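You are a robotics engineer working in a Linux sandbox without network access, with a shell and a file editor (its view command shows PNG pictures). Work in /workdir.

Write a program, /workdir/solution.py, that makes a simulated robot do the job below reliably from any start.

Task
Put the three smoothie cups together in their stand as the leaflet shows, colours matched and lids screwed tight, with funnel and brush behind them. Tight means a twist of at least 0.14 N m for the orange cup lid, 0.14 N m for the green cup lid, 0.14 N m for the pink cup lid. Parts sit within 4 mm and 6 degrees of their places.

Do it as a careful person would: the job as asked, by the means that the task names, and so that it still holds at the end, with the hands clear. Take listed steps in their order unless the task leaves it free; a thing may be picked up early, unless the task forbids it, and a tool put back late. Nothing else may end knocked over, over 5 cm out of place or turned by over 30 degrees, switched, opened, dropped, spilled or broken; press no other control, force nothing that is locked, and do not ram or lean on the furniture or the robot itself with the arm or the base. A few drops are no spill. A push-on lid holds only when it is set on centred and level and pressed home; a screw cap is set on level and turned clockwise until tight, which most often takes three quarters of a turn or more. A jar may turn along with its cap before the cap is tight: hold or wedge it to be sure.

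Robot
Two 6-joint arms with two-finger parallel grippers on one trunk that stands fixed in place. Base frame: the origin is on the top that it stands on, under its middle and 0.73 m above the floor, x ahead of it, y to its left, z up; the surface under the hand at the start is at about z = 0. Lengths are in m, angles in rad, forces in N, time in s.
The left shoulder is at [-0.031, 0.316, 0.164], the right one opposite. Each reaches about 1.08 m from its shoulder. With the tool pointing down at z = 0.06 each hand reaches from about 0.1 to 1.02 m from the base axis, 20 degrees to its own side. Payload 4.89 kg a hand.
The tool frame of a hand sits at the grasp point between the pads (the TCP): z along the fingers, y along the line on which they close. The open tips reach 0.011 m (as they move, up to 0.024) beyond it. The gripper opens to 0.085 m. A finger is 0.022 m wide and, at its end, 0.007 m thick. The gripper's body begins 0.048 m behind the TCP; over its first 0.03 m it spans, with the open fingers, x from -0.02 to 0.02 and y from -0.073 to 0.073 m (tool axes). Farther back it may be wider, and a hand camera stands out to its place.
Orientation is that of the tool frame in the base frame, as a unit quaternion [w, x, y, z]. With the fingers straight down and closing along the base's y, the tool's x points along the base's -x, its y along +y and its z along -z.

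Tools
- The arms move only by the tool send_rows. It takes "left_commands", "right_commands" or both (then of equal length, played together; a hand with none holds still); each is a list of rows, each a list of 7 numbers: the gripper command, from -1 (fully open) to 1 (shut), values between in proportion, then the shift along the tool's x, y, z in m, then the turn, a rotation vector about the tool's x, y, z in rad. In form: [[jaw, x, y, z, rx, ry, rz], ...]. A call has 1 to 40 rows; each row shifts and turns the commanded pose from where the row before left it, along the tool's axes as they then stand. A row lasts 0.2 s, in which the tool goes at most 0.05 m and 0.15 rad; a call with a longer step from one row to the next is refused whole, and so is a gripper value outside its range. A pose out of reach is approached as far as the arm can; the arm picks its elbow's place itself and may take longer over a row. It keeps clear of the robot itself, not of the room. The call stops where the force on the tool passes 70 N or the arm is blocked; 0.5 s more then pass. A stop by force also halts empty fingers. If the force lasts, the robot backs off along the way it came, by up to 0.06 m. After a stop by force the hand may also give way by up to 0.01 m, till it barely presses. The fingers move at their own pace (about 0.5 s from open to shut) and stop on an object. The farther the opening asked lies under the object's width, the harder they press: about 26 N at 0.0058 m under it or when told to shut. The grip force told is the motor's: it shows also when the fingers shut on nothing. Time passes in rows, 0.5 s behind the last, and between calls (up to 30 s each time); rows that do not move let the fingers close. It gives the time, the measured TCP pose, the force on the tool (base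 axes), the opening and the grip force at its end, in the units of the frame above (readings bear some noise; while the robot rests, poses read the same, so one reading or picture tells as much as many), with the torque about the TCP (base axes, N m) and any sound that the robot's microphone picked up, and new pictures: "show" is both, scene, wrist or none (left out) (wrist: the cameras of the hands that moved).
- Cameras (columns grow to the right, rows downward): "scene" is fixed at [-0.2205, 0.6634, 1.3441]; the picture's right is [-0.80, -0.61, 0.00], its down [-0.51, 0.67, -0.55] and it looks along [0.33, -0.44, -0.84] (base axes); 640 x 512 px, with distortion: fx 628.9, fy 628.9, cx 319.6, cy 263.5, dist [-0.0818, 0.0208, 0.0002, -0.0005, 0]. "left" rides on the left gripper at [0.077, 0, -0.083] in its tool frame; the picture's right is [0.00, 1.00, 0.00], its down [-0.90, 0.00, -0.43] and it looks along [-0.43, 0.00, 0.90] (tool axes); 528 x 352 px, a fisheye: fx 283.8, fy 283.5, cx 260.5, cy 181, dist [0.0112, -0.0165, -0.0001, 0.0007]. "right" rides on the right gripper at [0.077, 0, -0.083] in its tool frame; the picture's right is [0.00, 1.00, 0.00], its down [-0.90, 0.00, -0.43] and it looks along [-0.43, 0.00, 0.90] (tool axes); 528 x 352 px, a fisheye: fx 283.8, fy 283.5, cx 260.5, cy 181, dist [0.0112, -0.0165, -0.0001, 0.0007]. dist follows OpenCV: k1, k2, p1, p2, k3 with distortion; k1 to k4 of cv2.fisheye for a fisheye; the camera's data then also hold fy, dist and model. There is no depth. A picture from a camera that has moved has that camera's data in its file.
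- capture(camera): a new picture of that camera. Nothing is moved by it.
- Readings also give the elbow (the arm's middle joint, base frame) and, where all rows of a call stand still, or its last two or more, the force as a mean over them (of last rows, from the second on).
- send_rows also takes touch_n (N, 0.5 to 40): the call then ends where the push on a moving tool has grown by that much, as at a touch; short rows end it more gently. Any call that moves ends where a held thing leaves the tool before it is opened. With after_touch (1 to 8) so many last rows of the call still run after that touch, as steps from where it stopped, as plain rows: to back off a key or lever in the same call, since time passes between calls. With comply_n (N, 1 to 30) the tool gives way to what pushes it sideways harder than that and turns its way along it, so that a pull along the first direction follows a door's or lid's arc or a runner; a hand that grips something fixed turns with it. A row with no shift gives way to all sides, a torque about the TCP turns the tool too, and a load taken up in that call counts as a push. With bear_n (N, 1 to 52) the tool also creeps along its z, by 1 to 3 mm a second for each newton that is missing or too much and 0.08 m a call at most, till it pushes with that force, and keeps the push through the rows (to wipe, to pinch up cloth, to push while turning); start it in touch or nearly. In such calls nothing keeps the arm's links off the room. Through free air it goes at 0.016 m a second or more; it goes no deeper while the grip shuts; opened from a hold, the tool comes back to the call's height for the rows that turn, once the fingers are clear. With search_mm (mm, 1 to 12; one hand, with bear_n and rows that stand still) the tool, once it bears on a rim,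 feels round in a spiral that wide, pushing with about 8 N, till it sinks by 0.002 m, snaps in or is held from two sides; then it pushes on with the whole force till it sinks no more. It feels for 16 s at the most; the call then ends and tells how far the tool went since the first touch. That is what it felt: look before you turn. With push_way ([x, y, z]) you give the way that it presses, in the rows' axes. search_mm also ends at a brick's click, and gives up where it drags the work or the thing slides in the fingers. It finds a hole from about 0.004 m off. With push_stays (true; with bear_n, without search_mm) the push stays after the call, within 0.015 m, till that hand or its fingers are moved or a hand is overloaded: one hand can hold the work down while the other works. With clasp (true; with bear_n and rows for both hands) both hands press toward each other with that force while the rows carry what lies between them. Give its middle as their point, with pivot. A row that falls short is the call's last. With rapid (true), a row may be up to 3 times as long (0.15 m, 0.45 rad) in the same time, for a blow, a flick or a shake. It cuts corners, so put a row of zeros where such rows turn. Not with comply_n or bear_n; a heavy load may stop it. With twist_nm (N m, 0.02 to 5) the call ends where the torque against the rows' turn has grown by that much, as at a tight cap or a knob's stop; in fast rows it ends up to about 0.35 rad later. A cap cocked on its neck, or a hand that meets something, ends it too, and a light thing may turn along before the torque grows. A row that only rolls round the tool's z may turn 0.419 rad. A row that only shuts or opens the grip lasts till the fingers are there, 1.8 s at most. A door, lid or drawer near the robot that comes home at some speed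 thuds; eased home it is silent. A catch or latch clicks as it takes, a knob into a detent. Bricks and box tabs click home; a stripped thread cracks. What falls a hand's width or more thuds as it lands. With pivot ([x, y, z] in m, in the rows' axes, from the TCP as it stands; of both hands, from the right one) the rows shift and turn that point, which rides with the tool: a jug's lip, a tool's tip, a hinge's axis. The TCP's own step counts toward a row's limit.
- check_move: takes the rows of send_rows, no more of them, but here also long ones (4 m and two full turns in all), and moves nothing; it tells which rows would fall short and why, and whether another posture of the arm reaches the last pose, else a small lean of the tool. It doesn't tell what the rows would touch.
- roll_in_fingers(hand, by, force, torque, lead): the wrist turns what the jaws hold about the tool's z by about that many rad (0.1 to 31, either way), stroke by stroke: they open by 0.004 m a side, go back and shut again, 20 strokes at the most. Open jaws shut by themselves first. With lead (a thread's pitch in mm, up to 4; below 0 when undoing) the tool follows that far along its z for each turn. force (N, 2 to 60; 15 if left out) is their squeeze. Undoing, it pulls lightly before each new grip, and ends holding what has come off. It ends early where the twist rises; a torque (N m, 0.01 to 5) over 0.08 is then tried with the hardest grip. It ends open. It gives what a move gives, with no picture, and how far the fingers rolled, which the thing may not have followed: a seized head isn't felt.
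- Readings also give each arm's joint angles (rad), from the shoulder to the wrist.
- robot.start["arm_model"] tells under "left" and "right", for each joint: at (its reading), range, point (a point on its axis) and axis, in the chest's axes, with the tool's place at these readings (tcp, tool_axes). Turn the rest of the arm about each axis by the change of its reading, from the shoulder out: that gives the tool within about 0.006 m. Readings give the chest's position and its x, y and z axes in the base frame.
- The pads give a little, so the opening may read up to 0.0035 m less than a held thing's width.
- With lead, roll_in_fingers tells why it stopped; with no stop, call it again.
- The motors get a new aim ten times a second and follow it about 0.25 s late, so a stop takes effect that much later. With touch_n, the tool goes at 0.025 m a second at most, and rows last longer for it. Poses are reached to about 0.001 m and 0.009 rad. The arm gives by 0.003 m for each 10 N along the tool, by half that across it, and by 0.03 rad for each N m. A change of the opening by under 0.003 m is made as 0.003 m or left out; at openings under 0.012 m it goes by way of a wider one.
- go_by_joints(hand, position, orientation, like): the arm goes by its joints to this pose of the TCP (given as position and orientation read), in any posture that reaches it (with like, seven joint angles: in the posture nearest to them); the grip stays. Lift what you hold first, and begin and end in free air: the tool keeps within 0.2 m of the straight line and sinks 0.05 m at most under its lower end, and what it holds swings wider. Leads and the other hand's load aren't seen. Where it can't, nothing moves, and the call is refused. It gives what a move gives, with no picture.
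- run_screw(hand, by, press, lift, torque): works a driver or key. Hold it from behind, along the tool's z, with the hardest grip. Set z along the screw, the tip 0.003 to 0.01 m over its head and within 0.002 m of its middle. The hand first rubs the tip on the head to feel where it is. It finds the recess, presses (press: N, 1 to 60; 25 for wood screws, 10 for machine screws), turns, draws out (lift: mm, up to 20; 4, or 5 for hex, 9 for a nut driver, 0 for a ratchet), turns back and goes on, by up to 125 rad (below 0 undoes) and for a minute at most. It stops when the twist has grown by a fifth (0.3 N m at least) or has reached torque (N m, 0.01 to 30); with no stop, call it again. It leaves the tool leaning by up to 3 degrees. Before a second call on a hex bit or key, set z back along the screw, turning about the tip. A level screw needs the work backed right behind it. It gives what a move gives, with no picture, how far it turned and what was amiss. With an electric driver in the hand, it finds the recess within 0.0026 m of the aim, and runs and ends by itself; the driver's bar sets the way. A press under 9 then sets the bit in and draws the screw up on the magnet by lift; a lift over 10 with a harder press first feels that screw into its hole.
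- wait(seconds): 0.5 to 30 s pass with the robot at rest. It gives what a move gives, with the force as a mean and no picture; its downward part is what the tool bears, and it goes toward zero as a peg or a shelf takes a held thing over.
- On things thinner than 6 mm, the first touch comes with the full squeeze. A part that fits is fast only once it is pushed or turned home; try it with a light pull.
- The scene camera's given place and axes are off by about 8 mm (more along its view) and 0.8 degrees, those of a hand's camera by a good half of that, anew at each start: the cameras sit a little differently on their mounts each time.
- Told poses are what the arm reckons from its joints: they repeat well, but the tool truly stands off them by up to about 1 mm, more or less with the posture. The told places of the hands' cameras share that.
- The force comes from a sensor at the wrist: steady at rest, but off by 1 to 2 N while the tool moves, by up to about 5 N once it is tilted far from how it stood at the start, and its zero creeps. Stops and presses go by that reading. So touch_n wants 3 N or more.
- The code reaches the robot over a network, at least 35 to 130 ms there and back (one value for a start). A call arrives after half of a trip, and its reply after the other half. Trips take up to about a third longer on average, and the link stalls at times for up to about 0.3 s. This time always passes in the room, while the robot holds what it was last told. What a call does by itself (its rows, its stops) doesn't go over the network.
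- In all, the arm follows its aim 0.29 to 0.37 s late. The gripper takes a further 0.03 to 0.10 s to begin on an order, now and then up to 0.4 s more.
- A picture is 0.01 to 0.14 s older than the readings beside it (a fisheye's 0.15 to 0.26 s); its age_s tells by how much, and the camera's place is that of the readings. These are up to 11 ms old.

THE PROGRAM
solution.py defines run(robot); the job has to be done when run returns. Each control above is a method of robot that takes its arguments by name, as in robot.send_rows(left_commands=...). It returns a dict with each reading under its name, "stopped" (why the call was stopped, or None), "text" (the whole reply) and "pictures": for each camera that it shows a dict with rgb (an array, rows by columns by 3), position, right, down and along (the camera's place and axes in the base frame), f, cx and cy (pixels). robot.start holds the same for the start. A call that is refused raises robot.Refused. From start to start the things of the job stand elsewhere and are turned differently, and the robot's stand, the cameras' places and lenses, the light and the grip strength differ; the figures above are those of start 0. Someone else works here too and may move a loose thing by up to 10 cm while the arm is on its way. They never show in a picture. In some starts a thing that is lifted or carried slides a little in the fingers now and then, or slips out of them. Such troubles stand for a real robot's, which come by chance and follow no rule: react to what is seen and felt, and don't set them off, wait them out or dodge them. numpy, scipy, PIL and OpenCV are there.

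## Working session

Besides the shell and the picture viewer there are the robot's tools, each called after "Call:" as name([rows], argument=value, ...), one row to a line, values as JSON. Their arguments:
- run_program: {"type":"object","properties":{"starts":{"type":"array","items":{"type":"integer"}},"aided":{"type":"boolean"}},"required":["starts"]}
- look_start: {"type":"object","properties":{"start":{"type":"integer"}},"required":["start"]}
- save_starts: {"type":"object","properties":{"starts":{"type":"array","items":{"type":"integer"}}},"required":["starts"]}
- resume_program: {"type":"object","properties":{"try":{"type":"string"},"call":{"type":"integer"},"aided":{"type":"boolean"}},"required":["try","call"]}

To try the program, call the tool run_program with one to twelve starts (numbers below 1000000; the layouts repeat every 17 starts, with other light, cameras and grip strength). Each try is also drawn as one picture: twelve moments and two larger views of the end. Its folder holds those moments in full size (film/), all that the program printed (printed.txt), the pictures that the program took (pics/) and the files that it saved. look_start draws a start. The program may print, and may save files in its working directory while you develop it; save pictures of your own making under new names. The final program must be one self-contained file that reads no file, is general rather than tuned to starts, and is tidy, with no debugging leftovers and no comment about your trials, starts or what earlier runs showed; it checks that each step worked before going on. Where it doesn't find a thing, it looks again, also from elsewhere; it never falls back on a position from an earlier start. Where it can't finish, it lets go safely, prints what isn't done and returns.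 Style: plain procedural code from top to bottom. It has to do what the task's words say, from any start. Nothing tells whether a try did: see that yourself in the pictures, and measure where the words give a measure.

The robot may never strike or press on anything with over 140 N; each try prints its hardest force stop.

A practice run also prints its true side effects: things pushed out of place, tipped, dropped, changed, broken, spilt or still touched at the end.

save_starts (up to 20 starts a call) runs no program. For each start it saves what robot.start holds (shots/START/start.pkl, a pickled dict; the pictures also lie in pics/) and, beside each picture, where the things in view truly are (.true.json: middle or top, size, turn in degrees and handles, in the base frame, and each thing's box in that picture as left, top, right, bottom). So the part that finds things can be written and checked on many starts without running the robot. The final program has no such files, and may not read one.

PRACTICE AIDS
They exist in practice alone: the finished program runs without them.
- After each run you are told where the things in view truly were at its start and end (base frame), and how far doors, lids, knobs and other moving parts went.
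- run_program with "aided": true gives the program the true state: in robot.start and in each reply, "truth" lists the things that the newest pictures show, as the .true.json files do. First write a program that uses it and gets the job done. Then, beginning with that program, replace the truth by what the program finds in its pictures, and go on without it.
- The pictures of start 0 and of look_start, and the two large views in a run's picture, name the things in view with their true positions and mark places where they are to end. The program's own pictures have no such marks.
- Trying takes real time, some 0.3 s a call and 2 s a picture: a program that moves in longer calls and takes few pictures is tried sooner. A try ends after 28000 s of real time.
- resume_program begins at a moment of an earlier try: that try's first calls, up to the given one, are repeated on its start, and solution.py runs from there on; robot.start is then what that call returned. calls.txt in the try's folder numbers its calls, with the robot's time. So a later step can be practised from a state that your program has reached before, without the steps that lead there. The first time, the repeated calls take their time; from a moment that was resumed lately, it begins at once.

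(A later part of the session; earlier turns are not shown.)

Call:
run_program(starts=[0,14], aided=true)

```text
start 0: the program ran to its end; ended at 590 s after 240 calls; force stops 0; side effects: none; picture: runs/011_start0/film.png
truly, at the start (base frame, m): smoothie cup stand middle [0.284, 0.099, 0.026], turned -87.0 degrees; orange smoothie cup middle [0.411, 0.416, 0.063], turned -90.0 degrees; mixing grid middle [0.31, 0.526, 0.021], turned -90.0 degrees; orange smoothie straw middle [0.225, -0.131, 0.091], turned -96.0 degrees; green smoothie cup middle [0.411, 0.316, 0.063], turned -90.0 degrees; mixing grid middle [0.146, 0.299, 0.016], turned 156.0 degrees; green smoothie straw middle [0.211, -0.27, 0.091], turned -96.0 degrees; pink smoothie cup middle [0.41, 0.516, 0.063], turned -90.0 degrees; mixing grid middle [0.324, 0.411, 0.021], turned 60.0 degrees; pink smoothie straw middle [0.218, -0.201, 0.091], turned -96.0 degrees; filling funnel middle [0.256, 0.315, 0.032], turned -90.0 degrees; straw brush middle [0.204, -0.34, 0.082], turned -96.0 degrees; orange cup lid middle [0.308, -0.351, 0.024], turned -96.0 degrees; green cup lid middle [0.33, -0.142, 0.024], turned -96.0 degrees; pink cup lid middle [0.369, -0.251, 0.024], turned -96.0 degrees; smoothie cup leaflet middle [0.599, 0.078, 0.133], turned -88.0 degrees
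truly, at the end (base frame, m): smoothie cup stand middle [0.285, 0.1, 0.026], turned -86.0 degrees; orange smoothie cup middle [0.262, 0.189, 0.073], turned -151.0 degrees; mixing grid middle [0.263, 0.19, 0.123], turned -163.0 degrees; orange smoothie straw middle [0.262, 0.189, 0.107], turned -67.0 degrees; green smoothie cup middle [0.269, 0.099, 0.073], turned -161.0 degrees; mixing grid middle [0.269, 0.1, 0.123], turned 27.0 degrees; green smoothie straw middle [0.268, 0.099, 0.107], turned -36.0 degrees; pink smoothie cup middle [0.276, 0.009, 0.073], turned -147.0 degrees; mixing grid middle [0.277, 0.01, 0.123], turned -6.0 degrees; pink smoothie straw middle [0.275, 0.009, 0.107], turned -81.0 degrees; filling funnel middle [0.335, 0.148, 0.042], turned -88.0 degrees; straw brush middle [0.342, 0.059, 0.092], turned -56.0 degrees; orange cup lid middle [0.262, 0.189, 0.137], turned -102.0 degrees; green cup lid middle [0.269, 0.099, 0.137], turned -152.0 degrees; pink cup lid middle [0.276, 0.01, 0.137], turned -138.0 degrees; smoothie cup leaflet middle [0.599, 0.078, 0.133], turned -88.0 degrees
.01 gap 0.0108 525.5  []
   touch p [0.2615 0.1892 0.1879] err [-0.3  0.6  0. ] F [0.3 0.  1.8] Tz 0.01 gap 0.0108 532.3 stopped in row 30 (right hand): the force on the tool changed by as much as was asked; the commanded pose now  []
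   short by -0.0008
   placed orange straw off mm [ 0.2  0.4 -1. ] tilt 0
green straw plan ('right', array([-0.,  0., -1.]), np.float64(0.0), np.float64(1.05), 1) 0.4s
   hover p [ 0.2119 -0.2711  0.2314] err [ 0.9 -0.1 -0.6] F [0.4 0.2 0.2] Tz 0.01 gap 0.0323 542.0  []
   down p [ 0.2118 -0.2715  0.1725] err [ 0.8 -0.5 -0.5] F [-0.1 -0.2  0.4] Tz 0.02 gap 0.0323 544.5  []
   grip p [ 0.2118 -0.2715  0.1726] err [ 0.8 -0.5 -0.4] F [0.5 0.3 0.6] Tz 0.01 gap 0.0108 546.6  []
   in hand [0.001  0.0002 0.0816] nominal [0.    0.    0.082]
   lift p [ 0.2116 -0.2715  0.2327] err [ 0.6 -0.5 -0.3] F [-0.1 -0.1 -0.1] Tz 0.0 gap 0.0108 547.9  []
   above p [0.2673 0.0989 0.3443] err [-0.7  0.1  0.3] F [ 0.3 -0.7 -0.2] Tz 0.02 gap 0.0108 552.7  []
   slide mm [-0.1 -0.6 -0.3] tilt 0
   near p [0.2685 0.0993 0.3314] err [ 0.  -0.3  0.1] F [ 0.1 -0.3  0.1] Tz 0.01 gap 0.0108 553.6  []
   touch p [0.2686 0.1001 0.1877] err [0.1 0.5 0. ] F [0.2 0.  1.5] Tz 0.02 gap 0.0108 560.5 stopped in row 30 (right hand): the force on the tool changed by as much as was asked; the commanded pose now  []
   short by -0.0016
   placed green straw off mm [-0.   0.2 -1. ] tilt 0
pink straw plan ('right', array([-0.,  0., -1.]), np.float64(0.52), np.float64(0.79), 1) 0.4s
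   hover p [ 0.2178 -0.2007  0.2314] err [-0.2  0.3 -0.6] F [ 0.6 -0.1  0.3] Tz 0.01 gap 0.0323 568.2  []
   down p [ 0.2183 -0.2009  0.1726] err [ 0.3  0.1 -0.4] F [ 0.5 -0.5  0.2] Tz 0.03 gap 0.0323 570.6  []
   grip p [ 0.2183 -0.2009  0.1727] err [ 0.3  0.1 -0.3] F [ 0.2 -0.3  0.3] Tz 0.02 gap 0.0108 572.6  []
   in hand [0.0003 0.0001 0.0817] nominal [0.    0.    0.082]
   lift p [ 0.2179 -0.2009  0.2329] err [-0.1  0.1 -0.1] F [ 0.  -0.4 -0.6] Tz 0.01 gap 0.0108 573.9  []
   above p [0.2738 0.009  0.3439] err [-0.5 -0.  -0.1] F [-0.1 -0.6  0. ] Tz 0.01 gap 0.0108 577.0  []
   slide mm [ 0.6 -0.8  0.2] tilt 0
   near p [0.2745 0.0095 0.332 ] err [-0.4 -0.1  0.1] F [ 0.1 -0.1  0.6] Tz 0.02 gap 0.0108 578.0  []
   touch p [0.275  0.01   0.1885] err [0.1 0.4 0. ] F [ 0.5 -0.2  1. ] Tz 0.02 gap 0.0108 584.9 stopped in row 30 (right hand): the force on the tool changed by as much as was asked; the commanded pose now  []
   short by -0.0014
   placed pink straw off mm [ 0.7 -0.  -1. ] tilt 0

start 14: the program ran to its end; ended at 627 s after 261 calls; force stops 0; side effects: none; picture: runs/011_start14/film.png
truly, at the start (base frame, m): smoothie cup stand middle [0.25, 0.188, 0.026], turned -88.0 degrees; orange smoothie cup middle [0.407, 0.504, 0.063], turned 71.0 degrees; mixing grid middle [0.305, 0.625, 0.021], turned -90.0 degrees; orange smoothie straw middle [0.229, -0.039, 0.091], turned -88.0 degrees; green smoothie cup middle [0.405, 0.415, 0.063], turned -90.0 degrees; mixing grid middle [0.105, 0.602, 0.016], turned -54.0 degrees; green smoothie straw middle [0.233, -0.179, 0.091], turned -88.0 degrees; pink smoothie cup middle [0.405, 0.615, 0.063], turned -90.0 degrees; mixing grid middle [0.305, 0.495, 0.021], turned -90.0 degrees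; pink smoothie straw middle [0.231, -0.109, 0.091], turned -88.0 degrees; filling funnel middle [0.25, 0.415, 0.032], turned -90.0 degrees; straw brush middle [0.235, -0.249, 0.082], turned -88.0 degrees; orange cup lid middle [0.34, -0.246, 0.024], turned -88.0 degrees; green cup lid middle [0.334, -0.036, 0.024], turned -88.0 degrees; pink cup lid middle [0.387, -0.139, 0.024], turned -88.0 degrees; smoothie cup fittings tray middle [0.327, -0.141, 0.025], turned -88.0 degrees
truly, at the end (base frame, m): smoothie cup stand middle [0.252, 0.191, 0.026], turned -88.0 degrees; orange smoothie cup middle [0.232, 0.282, 0.073], turned 3.0 degrees; mixing grid middle [0.233, 0.282, 0.123], turned -127.0 degrees; orange smoothie straw middle [0.233, 0.282, 0.107], turned -73.0 degrees; green smoothie cup middle [0.235, 0.192, 0.073], turned -177.0 degrees; mixing grid middle [0.236, 0.192, 0.123], turned 174.0 degrees; green smoothie straw middle [0.235, 0.191, 0.107], turned -58.0 degrees; pink smoothie cup middle [0.238, 0.102, 0.073], turned -160.0 degrees; mixing grid middle [0.238, 0.102, 0.123], turned -70.0 degrees; pink smoothie straw middle [0.238, 0.101, 0.107], turned -74.0 degrees; filling funnel middle [0.302, 0.238, 0.042], turned -92.0 degrees; straw brush middle [0.306, 0.148, 0.092], turned -19.0 degrees; orange cup lid middle [0.232, 0.282, 0.137], turned -130.0 degrees; green cup lid middle [0.235, 0.192, 0.137], turned -160.0 degrees; pink cup lid middle [0.238, 0.102, 0.137], turned -147.0 degrees; smoothie cup fittings tray middle [0.327, -0.141, 0.025], turned -88.0 degrees
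 2. ] Tz 0.0 gap 0.0108 564.0  []
   touch p [0.2321 0.281  0.1889] err [0.2 0.7 0. ] F [ 0.3 -0.4  3. ] Tz 0.0 gap 0.0108 570.9 stopped in row 30 (right hand): the force on the tool changed by as much as was asked; the commanded pose now  []
   short by -0.0013
   placed orange straw off mm [ 1.1  1.6 -1. ] tilt 0
green straw plan ('right', array([-0.,  0., -1.]), np.float64(0.52), np.float64(1.05), 1) 0.4s
   hover p [ 0.2333 -0.1786  0.2323] err [0.3 0.4 0.3] F [ 0.2 -0.3  1.2] Tz -0.02 gap 0.0324 579.5  []
   down p [ 0.234  -0.1783  0.1736] err [1.  0.7 0.6] F [0.2 0.3 1.7] Tz -0.01 gap 0.0324 582.0  []
   grip p [ 0.2337 -0.1785  0.1727] err [ 0.7  0.5 -0.3] F [-0.1 -0.6  1.7] Tz 0.01 gap 0.0108 583.9  []
   in hand [0.0008 0.0001 0.0817] nominal [0.    0.    0.082]
   lift p [ 0.2335 -0.1785  0.2331] err [0.5 0.5 0.1] F [ 0.1 -0.3  0.7] Tz 0.0 gap 0.0108 585.2  []
   above p [0.2341 0.1907 0.344 ] err [-0.9  0.3  0. ] F [-0.5 -0.4  1.1] Tz -0.01 gap 0.0108 589.4  []
   slide mm [-0.1 -0.5  0.3] tilt 0
   near p [0.2346 0.1916 0.3323] err [-0.8  0.6  0.3] F [-0.1 -1.   0.4] Tz 0.01 gap 0.0108 590.3  []
   touch p [0.2353 0.1915 0.1886] err [-0.1  0.5  0. ] F [-0.2  0.2  2.4] Tz 0.01 gap 0.0108 597.2 stopped in row 30 (right hand): the force on the tool changed by as much as was asked; the commanded pose now  []
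   short by -0.0014
   placed green straw off mm [-0.   0.6 -1. ] tilt 0
pink straw plan ('right', array([-0.,  0., -1.]), np.float64(0.79), np.float64(1.05), 1) 0.5s
   hover p [ 0.2316 -0.1088  0.2317] err [ 0.6  0.2 -0.3] F [-0.1  0.   1.3] Tz 0.01 gap 0.0329 604.7  []
   down p [ 0.2316 -0.1088  0.173 ] err [0.6 0.2 0. ] F [ 0.  -0.3  1.1] Tz 0.03 gap 0.0329 607.2  []
   grip p [ 0.2317 -0.1088  0.1733] err [0.7 0.2 0.3] F [0.1 0.1 1.2] Tz 0.02 gap 0.0108 609.4  []
   in hand [0.0005 0.0003 0.0823] nominal [0.    0.    0.082]
   lift p [ 0.2315 -0.1087  0.2329] err [ 0.5  0.3 -0.1] F [ 0.3 -0.4  0.9] Tz -0.01 gap 0.0108 610.7  []
   above p [0.2378 0.1007 0.3442] err [-0.4  0.2  0.2] F [ 0.5 -0.2  1.1] Tz -0.01 gap 0.0108 614.0  []
   slide mm [ 0.4 -0.  -0.1] tilt 0
   near p [0.238  0.1017 0.3326] err [-0.6  0.5  0.4] F [0.3 0.1 1.4] Tz 0.03 gap 0.0108 615.0  []
   touch p [0.2393 0.1018 0.1892] err [0.7 0.6 0. ] F [-0.2 -0.8  2.4] Tz 0.0 gap 0.0108 621.9 stopped in row 30 (right hand): the force on the tool changed by as much as was asked; the commanded pose now  []
   short by -0.001
   placed pink straw off mm [-0.2  0.5 -1. ] tilt 0
```

```bash
cd /workdir; grep -E "RIM|SLID|LOST|MOVED|MISS|placed|stroke|retest|short by|search|\[\('" runs/011_start0/printed.txt | cut -c1-250; echo; grep -E "RIM|SLID|LOST|MOVED|MISS|placed|stroke|retest|search|\[\('" runs/011_start14/printed.txt | cut -c1-250
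```

```text
   short by -0.0002
   placed funnel off mm [0.4 0.3 0. ] tilt 0
   short by 0.034
RIM brush
   search p [0.3481 0.0651 0.0987] err [0. 0. 0.] F [-2.5  0.6  5.5] Tz 0.02 gap 0.0116 123.4  []
   short by -0.0001
   placed brush off mm [2.7 1.2 0. ] tilt 0
   short by 0.0004
   placed pink cup off mm [-0.3 -0.   0. ] tilt 0
   short by -0.0001
   placed green cup off mm [-1.  -0.8  0. ] tilt 0
   short by -0.0
   placed orange cup off mm [-1.8  0.4  0. ] tilt 0
   short by 0.0004
   placed grid 1 off mm [-0.8  0.4  0. ] tilt 0
   short by -0.0003
   placed grid 2 off mm [-1.   0.2  0. ] tilt 0
   short by 0.0003
   placed grid 3 off mm [-1.3 -0.   0. ] tilt 0
   short by 0.0065
RIM orange lid
   search p [0.263  0.1871 0.164 ] err [0. 0. 0.] F [ 0.  -0.2  0.7] Tz 0.0 gap 0.0428 300.9 stopped in row 3 (right hand): it sank and bears again, or is held from two sides; the commanded pose is now t []
   short by -0.0002
   placed orange lid off mm [-1.8 -1.6  0. ] tilt 0
   stroke 5.54 total 5.54 p [0.2618 0.1896 0.1562] err [ 1.8  2.6 15.5] F [-0.6 -0.3 31.7] Tz 0.04 gap 0.044 325.9  []
    [('smoothie cup stand', [0.285, 0.1, 0.026], -86.0, [0.0, 0.051]), ('orange smoothie cu', [0.262, 0.189, 0.073], -154.0, [0.015, 0.13]), ('orange cup lid', [0.262, 0.189, 0.139], 26.0, [0.12, 0.158])]
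   stroke 2.22 total 7.76 p [0.2624 0.1888 0.1556] err [0. 0. 0.] F [ 0.5 -1.4  2.2] Tz -0.05 gap 0.0424 352.5 stopped in row 16 (right hand): the torque grew by the amount asked; the commanded pose is now the measured on []
   retest 0.01 p [0.2622 0.1887 0.1556] err [0. 0. 0.] F [ 0.5 -1.7  2.1] Tz -0.07 gap 0.0424 356.8 stopped in row 3 (right hand): the torque grew by the amount asked; the commanded pose is now the measured one []
    [('smoothie cup stand', [0.285, 0.1, 0.026], -86.0, [0.0, 0.051]), ('orange smoothie cu', [0.262, 0.189, 0.073], -151.0, [0.015, 0.13]), ('orange cup lid', [0.262, 0.189, 0.137], -102.0, [0.118, 0.156])]
   short by 0.0005
   placed green lid off mm [-0.   0.2  0. ] tilt 0
   stroke 5.55 total 5.55 p [0.2692 0.1006 0.1565] err [ 1.2  1.6 14.7] F [-3.4 -2.7 34.4] Tz 0.04 gap 0.0424 402.9  []
    [('smoothie cup stand', [0.285, 0.1, 0.026], -86.0, [0.0, 0.051]), ('green smoothie cup', [0.269, 0.099, 0.073], -166.0, [0.015, 0.13]), ('green cup lid', [0.269, 0.099, 0.139], -28.0, [0.12, 0.158])]
   stroke 2.14 total 7.68 p [0.2693 0.0989 0.1556] err [0. 0. 0.] F [ 0.6 -1.5  2.1] Tz -0.03 gap 0.044 428.7 stopped in row 16 (right hand): the torque grew by the amount asked; the commanded pose is now the measured on []
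   retest 0.02 p [0.269  0.099  0.1555] err [0. 0. 0.] F [ 0.4 -1.1  1.5] Tz -0.03 gap 0.044 432.0 stopped in row 3 (right hand): the torque grew by the amount asked; the commanded pose is now the measured one []
    [('smoothie cup stand', [0.285, 0.1, 0.026], -86.0, [0.0, 0.051]), ('green smoothie cup', [0.269, 0.099, 0.073], -161.0, [0.015, 0.13]), ('green cup lid', [0.269, 0.099, 0.137], -152.0, [0.118, 0.156])]
   short by -0.0
   placed pink lid off mm [ 0.7 -0.   0. ] tilt 0
   stroke 5.54 total 5.54 p [0.2766 0.0104 0.1566] err [ 1.6  1.4 12.8] F [-0.6  0.7 31.1] Tz 0.03 gap 0.0424 476.5  []
    [('smoothie cup stand', [0.285, 0.1, 0.026], -86.0, [0.0, 0.051]), ('pink smoothie cup', [0.276, 0.01, 0.073], -151.0, [0.015, 0.13]), ('pink cup lid', [0.276, 0.01, 0.139], -5.0, [0.12, 0.158])]
   stroke 2.29 total 7.83 p [0.2764 0.0094 0.1557] err [0. 0. 0.] F [ 0.2 -2.2  2.4] Tz -0.06 gap 0.044 502.2 stopped in row 17 (right hand): the torque grew by the amount asked; the commanded pose is now the measured on []
   retest 0.02 p [0.2761 0.0096 0.1556] err [0. 0. 0.] F [ 0.  -1.8  2.5] Tz -0.05 gap 0.044 505.6 stopped in row 3 (right hand): the torque grew by the amount asked; the commanded pose is now the measured one []
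    [('smoothie cup stand', [0.285, 0.1, 0.026], -86.0, [0.0, 0.051]), ('pink smoothie cup', [0.276, 0.01, 0.073], -147.0, [0.015, 0.13]), ('pink cup lid', [0.276, 0.01, 0.137], -138.0, [0.118, 0.156])]
   short by -0.0008
   placed orange straw off mm [ 0.2  0.4 -1. ] tilt 0
   short by -0.0016
   placed green straw off mm [-0.   0.2 -1. ] tilt 0
   short by -0.0014
   placed pink straw off mm [ 0.7 -0.  -1. ] tilt 0

   placed funnel off mm [-0.4  0.2  0. ] tilt 0
RIM brush
   search p [0.3073 0.1478 0.1011] err [0. 0. 0.] F [ 0.  -2.9  1.5] Tz -0.06 gap 0.0115 107.8 stopped in row 3 (right hand): it sank and bears again, or is held from two sides; the commanded pose is now t []
   placed brush off mm [-0.5  0.1  0. ] tilt 0
RIM pink cup
   search p [0.2405 0.1002 0.1252] err [0. 0. 0.] F [-4.1 -3.4  5.4] Tz -0.01 gap 0.0655 155.7  []
   placed pink cup off mm [2.8 2.5 0. ] tilt 0
   placed green cup off mm [-0.   1.6  0. ] tilt 0
   placed grid 1 off mm [1. 1. 0.] tilt 0
   placed grid 2 off mm [2. 1. 0.] tilt 0
   placed orange cup off mm [0.1 0.6 0. ] tilt 0
   placed grid 1 off mm [1.1 0.6 0. ] tilt 0
   placed grid 2 off mm [1.  0.6 0. ] tilt 0
   placed grid 3 off mm [0.8 0.5 0. ] tilt 0
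RIM orange lid
   search p [0.2289 0.2812 0.1657] err [0. 0. 0.] F [ 0.  -0.2  1. ] Tz 0.02 gap 0.0424 344.2 stopped in row 3 (right hand): it sank and bears again, or is held from two sides; the commanded pose is now t []
   placed orange lid off mm [-0.9  1.6  0. ] tilt 0
   stroke 5.54 total 5.54 p [0.2318 0.2817 0.1576] err [ 0.8  0.7 15.9] F [-2.2 -4.6 35. ] Tz 0.05 gap 0.0439 368.6  []
    [('smoothie cup stand', [0.252, 0.191, 0.026], -88.0, [0.0, 0.051]), ('orange smoothie cu', [0.232, 0.281, 0.073], 0.0, [0.015, 0.13]), ('orange cup lid', [0.232, 0.281, 0.139], -2.0, [0.12, 0.158])]
   stroke 2.22 total 7.76 p [0.2322 0.2817 0.1565] err [0. 0. 0.] F [ 0.1 -1.2  3.5] Tz -0.04 gap 0.0428 394.3 stopped in row 16 (right hand): the torque grew by the amount asked; the commanded pose is now the measured on []
   retest 0.02 p [0.2322 0.2821 0.1565] err [0. 0. 0.] F [ 0.2 -1.5  5.2] Tz -0.04 gap 0.0428 398.5 stopped in row 3 (right hand): the torque grew by the amount asked; the commanded pose is now the measured one []
    [('smoothie cup stand', [0.252, 0.191, 0.026], -88.0, [0.0, 0.051]), ('orange smoothie cu', [0.232, 0.281, 0.073], 3.0, [0.015, 0.13]), ('orange cup lid', [0.232, 0.281, 0.137], -130.0, [0.118, 0.156])]
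   placed green lid off mm [1.  0.6 0. ] tilt 0
   stroke 5.54 total 5.54 p [0.2365 0.1921 0.1576] err [ 0.5  1.1 13.1] F [-3.9 -3.6 31.6] Tz 0.02 gap 0.0439 443.3  []
    [('smoothie cup stand', [0.252, 0.191, 0.026], -88.0, [0.0, 0.051]), ('green smoothie cup', [0.236, 0.191, 0.073], -180.0, [0.015, 0.13]), ('green cup lid', [0.236, 0.191, 0.139], -31.0, [0.12, 0.158])]
   stroke 2.24 total 7.78 p [0.2363 0.1915 0.157 ] err [0. 0. 0.] F [-0.6 -1.3  4.7] Tz -0.01 gap 0.0428 467.5 stopped in row 16 (right hand): the torque grew by the amount asked; the commanded pose is now the measured on []
   retest 0.01 p [0.236  0.1912 0.1569] err [0. 0. 0.] F [-0.9 -1.3  5.7] Tz -0.02 gap 0.0428 470.8 stopped in row 3 (right hand): the torque grew by the amount asked; the commanded pose is now the measured one []
    [('smoothie cup stand', [0.252, 0.191, 0.026], -88.0, [0.0, 0.051]), ('green smoothie cup', [0.235, 0.192, 0.073], -177.0, [0.015, 0.13]), ('green cup lid', [0.235, 0.192, 0.137], -160.0, [0.118, 0.156])]
   placed pink lid off mm [0.8 0.5 0. ] tilt 0
   stroke 5.54 total 5.54 p [0.2393 0.1027 0.1575] err [ 0.3  1.7 12.3] F [-2.9 -3.7 32.1] Tz 0.04 gap 0.0437 515.0  []
    [('smoothie cup stand', [0.252, 0.191, 0.026], -88.0, [0.0, 0.051]), ('pink smoothie cup', [0.238, 0.101, 0.073], -163.0, [0.015, 0.13]), ('pink cup lid', [0.238, 0.101, 0.139], -17.0, [0.12, 0.158])]
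   stroke 2.25 total 7.79 p [0.2389 0.1021 0.1566] err [0. 0. 0.] F [ 0.8 -1.2  4.3] Tz -0.02 gap 0.0437 540.0 stopped in row 16 (right hand): the torque grew by the amount asked; the commanded pose is now the measured on []
   retest 0.03 p [0.2387 0.1019 0.1565] err [0. 0. 0.] F [ 0.1 -1.4  6.2] Tz 0.0 gap 0.0437 543.5 stopped in row 3 (right hand): the torque grew by the amount asked; the commanded pose is now the measured one []
    [('smoothie cup stand', [0.252, 0.191, 0.026], -88.0, [0.0, 0.051]), ('pink smoothie cup', [0.238, 0.102, 0.073], -160.0, [0.015, 0.13]), ('pink cup lid', [0.238, 0.102, 0.137], -147.0, [0.118, 0.156])]
   placed orange straw off mm [ 1.1  1.6 -1. ] tilt 0
   placed green straw off mm [-0.   0.6 -1. ] tilt 0
   placed pink straw off mm [-0.2  0.5 -1. ] tilt 0
```

View /workdir/runs/011_start0/film.png

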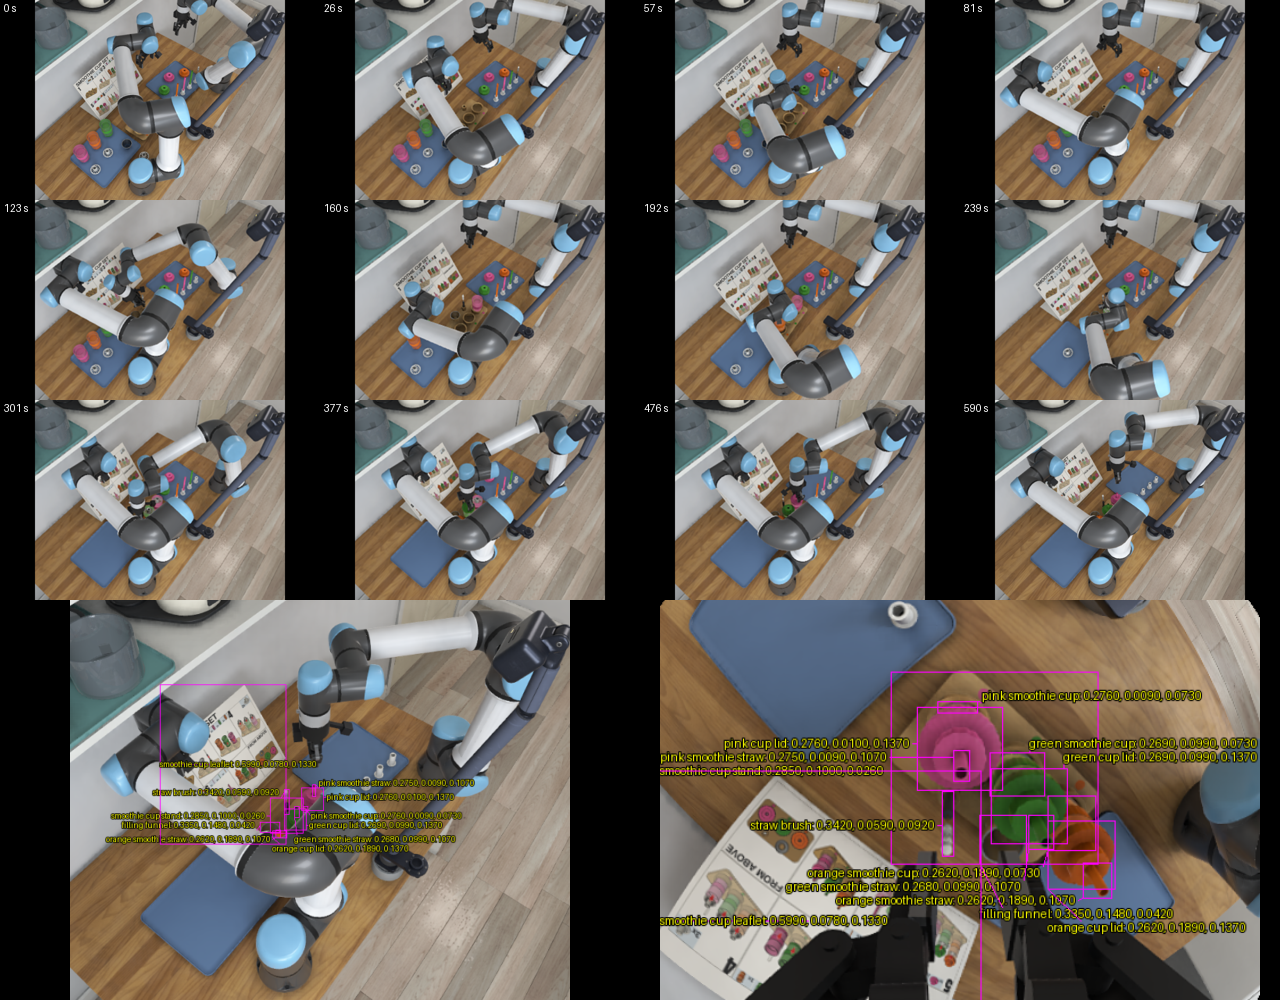

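```bash
cd /workdir; ls -la --time-style=full-iso solution.py runs/011_start0/ runs/011_start14/ | cut -c24-; grep -A6 "RIM" runs/011_start0/printed.txt | cut -c1-420 | head -40; grep -B8 "RIM brush" runs/011_start0/printed.txt | cut -c1-200
```

```text
t 36208 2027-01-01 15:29:04.040361383 +0000 solution.py



nt     4096 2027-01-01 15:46:07.707995686 +0000 .
nt     4096 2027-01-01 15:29:25.975953434 +0000 ..
nt     5124 1970-01-01 00:00:00.000000000 +0000 calls.txt
nt     4096 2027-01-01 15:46:07.675995684 +0000 film
nt  1551545 1970-01-01 00:00:00.000000000 +0000 film.png
nt 23581950 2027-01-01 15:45:50.631994965 +0000 log.pkl
nt     4096 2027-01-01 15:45:49.365996578 +0000 pics
nt    23759 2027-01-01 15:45:49.379994913 +0000 printed.txt
nt    36208 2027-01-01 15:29:25.899587468 +0000 solution.py



nt     4096 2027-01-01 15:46:17.367996093 +0000 .
nt     4096 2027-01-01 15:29:25.975953434 +0000 ..
nt     5579 1970-01-01 00:00:00.000000000 +0000 calls.txt
nt     4096 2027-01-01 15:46:17.275996089 +0000 film
nt  1486065 1970-01-01 00:00:00.000000000 +0000 film.png
nt 27648765 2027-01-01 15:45:59.659995346 +0000 log.pkl
nt    12288 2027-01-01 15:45:58.547491995 +0000 pics
nt    26585 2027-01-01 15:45:58.563995300 +0000 printed.txt
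nt    36208 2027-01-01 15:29:25.979728466 +0000 solution.py
RIM brush
    {'kind': 'brush', 'colour': None, 'foot': array([0.339, 0.056, 0.049]), 'axis': array([0., 0., 1.]), 'tilt': 1, 'centre': array([0.339, 0.056, 0.126]), 'stamp': 20} [0.33928248 0.05683548 0.015     ]
   search p [0.3481 0.0651 0.0987] err [0. 0. 0.] F [-2.5  0.6  5.5] Tz 0.02 gap 0.0116 123.4  []
2]
right_finger_gap: 0.0116
right_grip_force: 25.5
right_joint angles: [0.796, 0.613, 0.0, 1.37, 1.379, 1.574, 0.0]
--
RIM orange lid
    {'kind': 'lid', 'colour': 'orange', 'foot': array([0.264, 0.191, 0.129]), 'axis': array([0., 0., 1.]), 'tilt': 1, 'centre': array([0.264, 0.191, 0.149]), 'stamp': 49} [0.26176333 0.1885949  0.123     ]
   search p [0.263  0.1871 0.164 ] err [0. 0. 0.] F [ 0.  -0.2  0.7] Tz 0.0 gap 0.0428 300.9 stopped in row 3 (right hand): it sank and bears again, or is held from two sides; the commanded pose is now t []
_elbow: [0.137, -0.276, 0.5569]
right joints allow a turn about the tool's z of: [2.967, -2.967]
the right tool went since the first touch: [-0.0002, -0.0023, -0.0063]
chest position: [-0.0002, -0.0001, 0.1641]
   grip p [ 0.2119 -0.3409  0.0897] err [-0.  -0.9 -0.1] F [-0.5  1.8 -1.2] Tz 0.0 gap 0.012 91.7  []
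   in hand [ 0.0022 -0.0001  0.0108] nominal [0.0021 0.     0.0109]
   lift p [ 0.2119 -0.3411  0.1494] err [-0.  -1.1 -0.4] F [-0.2 -0.7 -1.8] Tz 0.0 gap 0.012 93.0  []
   above p [0.3445 0.0614 0.1538] err [-0.4 -1.  -2. ] F [ 0.4 -1.  -0.4] Tz -0.01 gap 0.012 98.2  []
   slide mm [ 0.9 -0.5 -0.4] tilt 1
   near p [0.3448 0.0614 0.1409] err [-0.4 -1.4 -1.9] F [ 0.4 -0.7 -0.4] Tz 0.02 gap 0.012 99.1  []
   touch p [0.3449 0.0621 0.1328] err [-0.3 -0.7  0. ] F [-0.2 -0.4 -0.9] Tz 0.05 gap 0.012 100.5 stopped in row 4 (right hand): the force on the tool changed by as much as was asked; the commanded po
   short by 0.034
RIM brush
```

Call:
run_program(starts=[1,2,3,4,5,6,7,8,9,10,11,12], aided=true)

```text
start 1: the program ran to its end; ended at 579 s after 234 calls; force stops 0; side effects: none; picture: runs/012_start1/film.png
truly, at the start (base frame, m): smoothie cup stand middle [0.289, 0.092, 0.026], turned -91.0 degrees; orange smoothie cup middle [0.371, 0.403, 0.063], turned 16.0 degrees; mixing grid middle [0.255, 0.525, 0.021], turned -90.0 degrees; orange smoothie straw middle [0.193, -0.117, 0.091], turned -92.0 degrees; green smoothie cup middle [0.355, 0.315, 0.063], turned -90.0 degrees; mixing grid middle [0.109, 0.284, 0.016], turned 90.0 degrees; green smoothie straw middle [0.189, -0.257, 0.091], turned -92.0 degrees; pink smoothie cup middle [0.355, 0.515, 0.063], turned -90.0 degrees; mixing grid middle [0.272, 0.406, 0.021], turned -5.0 degrees; pink smoothie straw middle [0.191, -0.187, 0.091], turned -92.0 degrees; filling funnel middle [0.226, 0.323, 0.032], turned 9.0 degrees; straw brush middle [0.186, -0.327, 0.082], turned -92.0 degrees; orange cup lid middle [0.291, -0.33, 0.024], turned -92.0 degrees; green cup lid middle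 [0.298, -0.12, 0.024], turned -92.0 degrees; pink cup lid middle [0.345, -0.227, 0.024], turned -92.0 degrees; smoothie cup fittings tray middle [0.285, -0.225, 0.025], turned -92.0 degrees
truly, at the end (base frame, m): smoothie cup stand middle [0.289, 0.093, 0.026], turned -91.0 degrees; orange smoothie cup middle [0.275, 0.184, 0.073], turned -24.0 degrees; mixing grid middle [0.276, 0.184, 0.123], turned -129.0 degrees; orange smoothie straw middle [0.274, 0.183, 0.107], turned -77.0 degrees; green smoothie cup middle [0.273, 0.094, 0.073], turned -177.0 degrees; mixing grid middle [0.274, 0.094, 0.123], turned -41.0 degrees; green smoothie straw middle [0.272, 0.094, 0.107], turned -47.0 degrees; pink smoothie cup middle [0.271, 0.004, 0.073], turned -160.0 degrees; mixing grid middle [0.27, 0.005, 0.123], turned -32.0 degrees; pink smoothie straw middle [0.271, 0.004, 0.107], turned -77.0 degrees; filling funnel middle [0.343, 0.137, 0.042], turned -172.0 degrees; straw brush middle [0.341, 0.046, 0.092], turned -61.0 degrees; orange cup lid middle [0.275, 0.184, 0.137], turned -87.0 degrees; green cup lid middle [0.273, 0.094, 0.137], turned -147.0 degrees; pink cup lid middle [0.271, 0.004, 0.137], turned -148.0 degrees; smoothie cup leaflet middle [0.546, 0.095, 0.133], turned -89.0 degrees
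1  0.1 -0.3] Tz 0.0 gap 0.0108 515.5  []
   touch p [0.2749 0.1849 0.1891] err [0.6 0.4 0. ] F [0.8 0.1 1.4] Tz 0.01 gap 0.0108 522.4 stopped in row 30 (right hand): the force on the tool changed by as much as was asked; the commanded pose now  []
   short by -0.0011
   placed orange straw off mm [ 0.4 -0.3 -1. ] tilt 0
green straw plan ('right', array([-0.,  0., -1.]), np.float64(0.26), np.float64(1.05), 1) 0.4s
   hover p [ 0.1897 -0.2565  0.2322] err [0.7 0.5 0.2] F [ 1.5 -0.5 -0.9] Tz 0.01 gap 0.0323 531.6  []
   down p [ 0.1898 -0.2564  0.1732] err [0.8 0.6 0.2] F [ 0.4  0.  -0.4] Tz 0.01 gap 0.0323 534.1  []
   grip p [ 0.1898 -0.2564  0.1734] err [0.8 0.6 0.4] F [ 0.7 -0.4  0.5] Tz 0.01 gap 0.0108 536.1  []
   in hand [0.002  0.0001 0.0824] nominal [0.    0.    0.082]
   lift p [ 0.1894 -0.2566  0.2335] err [0.4 0.4 0.5] F [ 0.9 -0.2 -0.5] Tz -0.01 gap 0.0108 537.4  []
   above p [0.2719 0.0938 0.3439] err [-0.1  0.5 -0.1] F [ 0.3  0.6 -0.3] Tz -0.01 gap 0.0108 542.0  []
   slide mm [-0.2 -0.3 -0.5] tilt 0
   near p [0.2729 0.0951 0.3318] err [-0.   0.2 -0.1] F [ 0.6 -1.3  0.4] Tz 0.0 gap 0.0108 542.9  []
   touch p [0.2737 0.0956 0.1893] err [0.8 0.7 0. ] F [ 0.4 -0.1  1.2] Tz 0.01 gap 0.0108 549.8 stopped in row 30 (right hand): the force on the tool changed by as much as was asked; the commanded pose now  []
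   short by -0.0006
   placed green straw off mm [-0.   0.7 -1. ] tilt 0
pink straw plan ('right', array([-0.,  0., -1.]), np.float64(0.52), np.float64(0.79), 1) 0.5s
   hover p [ 0.1913 -0.1867  0.232 ] err [0.3 0.3 0. ] F [ 1.  -0.1 -0.1] Tz 0.01 gap 0.0323 557.3  []
   down p [ 0.1911 -0.1865  0.173 ] err [0.1 0.5 0. ] F [ 0.6  0.3 -0.1] Tz 0.0 gap 0.0323 559.8  []
   grip p [ 0.1913 -0.1865  0.1732] err [0.3 0.5 0.2] F [ 1.  -0.3  0.4] Tz 0.01 gap 0.0108 561.9  []
   in hand [ 0.0015 -0.0001  0.0822] nominal [0.    0.    0.082]
   lift p [ 0.1911 -0.1868  0.2332] err [0.1 0.2 0.2] F [ 0.4 -0.3 -0.9] Tz -0.01 gap 0.0108 563.3  []
   above p [0.2702 0.0039 0.3438] err [-0.2  0.6 -0.2] F [ 1.2 -0.7 -0.9] Tz 0.0 gap 0.0108 566.2  []
   slide mm [ 0.   0.3 -0.4] tilt 0
   near p [0.2715 0.0041 0.3316] err [ 0.  -0.3 -0.2] F [ 0.9  1.  -0.2] Tz 0.01 gap 0.0108 567.2  []
   touch p [0.2717 0.0051 0.189 ] err [0.2 0.7 0. ] F [0.6 0.  1.8] Tz 0.01 gap 0.0108 574.1 stopped in row 30 (right hand): the force on the tool changed by as much as was asked; the commanded pose now  []
   short by -0.0008
   placed pink straw off mm [ 0.6  0.7 -1. ] tilt 0

start 2: the program ran to its end; ended at 570 s after 236 calls; force stops 0; side effects: none; picture: runs/012_start2/film.png
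truly, at the start (base frame, m): smoothie cup stand middle [0.247, -0.002, 0.026], turned -93.0 degrees; orange smoothie cup middle [0.39, 0.294, 0.063], turned 87.0 degrees; mixing grid middle [0.305, 0.425, 0.021], turned -90.0 degrees; orange smoothie straw middle [0.225, -0.233, 0.091], turned -92.0 degrees; green smoothie cup middle [0.413, 0.196, 0.063], turned -79.0 degrees; mixing grid middle [0.089, 0.254, 0.016], turned 61.0 degrees; green smoothie straw middle [0.221, -0.373, 0.091], turned -92.0 degrees; pink smoothie cup middle [0.405, 0.415, 0.063], turned -90.0 degrees; mixing grid middle [0.305, 0.295, 0.021], turned -90.0 degrees; pink smoothie straw middle [0.223, -0.303, 0.091], turned -92.0 degrees; filling funnel middle [0.25, 0.215, 0.032], turned -90.0 degrees; straw brush middle [0.219, -0.443, 0.082], turned -92.0 degrees; orange cup lid middle [0.338, -0.458, 0.024], turned -150.0 degrees; green cup lid middle [0.33, -0.237, 0.024], turned -92.0 degrees; pink cup lid middle [0.377, -0.343, 0.024], turned -92.0 degrees; smoothie cup leaflet middle [0.584, 0.001, 0.133], turned -90.0 degrees
truly, at the end (base frame, m): smoothie cup stand middle [0.25, -0.011, 0.026], turned -92.0 degrees; orange smoothie cup middle [0.236, 0.081, 0.073], turned 45.0 degrees; mixing grid middle [0.235, 0.082, 0.123], turned -161.0 degrees; orange smoothie straw middle [0.236, 0.08, 0.107], turned -46.0 degrees; green smoothie cup middle [0.234, -0.01, 0.073], turned -105.0 degrees; mixing grid middle [0.234, -0.01, 0.123], turned -97.0 degrees; green smoothie straw middle [0.234, -0.009, 0.107], turned -61.0 degrees; pink smoothie cup middle [0.23, -0.1, 0.073], turned -132.0 degrees; mixing grid middle [0.229, -0.099, 0.123], turned -152.0 degrees; pink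 smoothie straw middle [0.231, -0.099, 0.107], turned -77.0 degrees; filling funnel middle [0.304, 0.033, 0.042], turned -104.0 degrees; straw brush middle [0.301, -0.058, 0.092], turned -45.0 degrees; orange cup lid middle [0.236, 0.081, 0.137], turned 155.0 degrees; green cup lid middle [0.234, -0.01, 0.137], turned -161.0 degrees; pink cup lid middle [0.23, -0.1, 0.137], turned -117.0 degrees; smoothie cup leaflet middle [0.584, 0.001, 0.133], turned -90.0 degrees
0.236  0.0798 0.1885] err [0.2 0.8 0. ] F [-1.   0.5  0.3] Tz 0.03 gap 0.0108 513.9 stopped in row 30 (right hand): the force on the tool changed by as much as was asked; the commanded pose now  []
   short by -0.0012
   placed orange straw off mm [-0.2  0.5 -1. ] tilt 0
green straw plan ('right', array([ 0.3 ,  0.  , -0.96]), np.float64(0.26), np.float64(0.79), 1) 0.4s
   hover p [ 0.2242 -0.3713  0.2331] err [-0.8  0.6 -1. ] F [0.7 0.4 0.3] Tz -0.01 gap 0.0333 523.3  []
   down p [ 0.2242 -0.3716  0.1743] err [-0.8  0.3 -0.8] F [-0.2 -0.1  0.2] Tz -0.01 gap 0.0333 525.6  []
   grip p [ 0.2242 -0.3716  0.174 ] err [-0.8  0.3 -1.1] F [-0.3 -0.2  0.8] Tz 0.0 gap 0.0108 527.5  []
   in hand [-0.0207  0.0006  0.0805] nominal [-0.0209  0.      0.0816]
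   lift p [ 0.2239 -0.3713  0.2343] err [-1.1  0.6 -0.8] F [-0.9 -0.5 -0.8] Tz -0.03 gap 0.0108 528.8  []
   above p [ 0.2361 -0.0072  0.3456] err [ 0.2  0.3 -0.5] F [ 0.4 -1.1 -0.4] Tz -0.05 gap 0.0104 533.5  []
   slide mm [-0.9 -0.6  0.3] tilt 0
   near p [ 0.2357 -0.0082  0.3332] err [ 0.4 -0.1 -0.4] F [-0.6  0.8  0.4] Tz 0.04 gap 0.0104 534.4  []
   touch p [ 0.2362 -0.0068  0.1911] err [0.9 1.3 0. ] F [-1.  -0.7  0.8] Tz 0.0 gap 0.0104 541.1 stopped in row 30 (right hand): the force on the tool changed by as much as was asked; the commanded pose now  []
   short by -0.0005
   placed green straw off mm [ 1.   1.4 -1. ] tilt 0
pink straw plan ('right', array([-0.,  0., -1.]), np.float64(0.52), np.float64(0.79), 1) 0.4s
   hover p [ 0.2234 -0.3012  0.2314] err [ 0.4  1.8 -0.6] F [-1.4  0.7  0.1] Tz 0.03 gap 0.0336 549.0  []
   down p [ 0.2232 -0.3016  0.173 ] err [0.2 1.4 0. ] F [-1.5  0.3  0.8] Tz 0.04 gap 0.0333 551.3  []
   grip p [ 0.2232 -0.3017  0.173 ] err [0.2 1.3 0. ] F [-1.  -0.3  0.7] Tz 0.03 gap 0.0108 553.2  []
   in hand [0.0007 0.0004 0.082 ] nominal [0.    0.    0.082]
   lift p [ 0.2231 -0.3016  0.2323] err [ 0.1  1.4 -0.7] F [-1.8  0.4 -0.9] Tz 0.01 gap 0.0108 554.5  []
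   above p [ 0.2307 -0.0993  0.3437] err [ 0.8  1.1 -0.3] F [-1.3 -0.5 -0.7] Tz 0.01 gap 0.0108 557.8  []
   slide mm [-0.9 -0.5 -0.3] tilt 1
   near p [ 0.2306 -0.0994  0.3316] err [ 0.9  1.1 -0.1] F [-1.  -0.8 -0.2] Tz 0.02 gap 0.0108 558.7  []
   touch p [ 0.2311 -0.0985  0.1893] err [1.4 2.  0. ] F [-2.1 -0.2  0.5] Tz 0.02 gap 0.0108 565.5 stopped in row 30 (right hand): the force on the tool changed by as much as was asked; the commanded pose now  []
   short by -0.0004
   placed pink straw off mm [ 1.1  1.4 -1. ] tilt 0

start 3: the program ran to its end; ended at 549 s after 229 calls; force stops 0; side effects: none; picture: runs/012_start3/film.png
truly, at the start (base frame, m): smoothie cup stand middle [0.28, 0.0, 0.026], turned -90.0 degrees; orange smoothie cup middle [0.405, 0.315, 0.063], turned -90.0 degrees; mixing grid middle [0.317, 0.401, 0.021], turned -169.0 degrees; orange smoothie straw middle [0.204, -0.241, 0.091], turned -82.0 degrees; green smoothie cup middle [0.405, 0.215, 0.063], turned -90.0 degrees; mixing grid middle [0.094, 0.25, 0.016], turned 46.0 degrees; green smoothie straw middle [0.222, -0.38, 0.091], turned -82.0 degrees; pink smoothie cup middle [0.405, 0.415, 0.063], turned -90.0 degrees; mixing grid middle [0.305, 0.295, 0.021], turned -90.0 degrees; pink smoothie straw middle [0.213, -0.31, 0.091], turned -82.0 degrees; filling funnel middle [0.263, 0.198, 0.032], turned 2.0 degrees; straw brush middle [0.231, -0.449, 0.082], turned -82.0 degrees; orange cup lid middle [0.335, -0.435, 0.024], turned -82.0 degrees; green cup lid middle [0.308, -0.227, 0.024], turned -82.0 degrees; pink cup lid middle [0.371, -0.324, 0.024], turned -82.0 degrees; smoothie cup fittings tray middle [0.312, -0.332, 0.025], turned -82.0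 degrees
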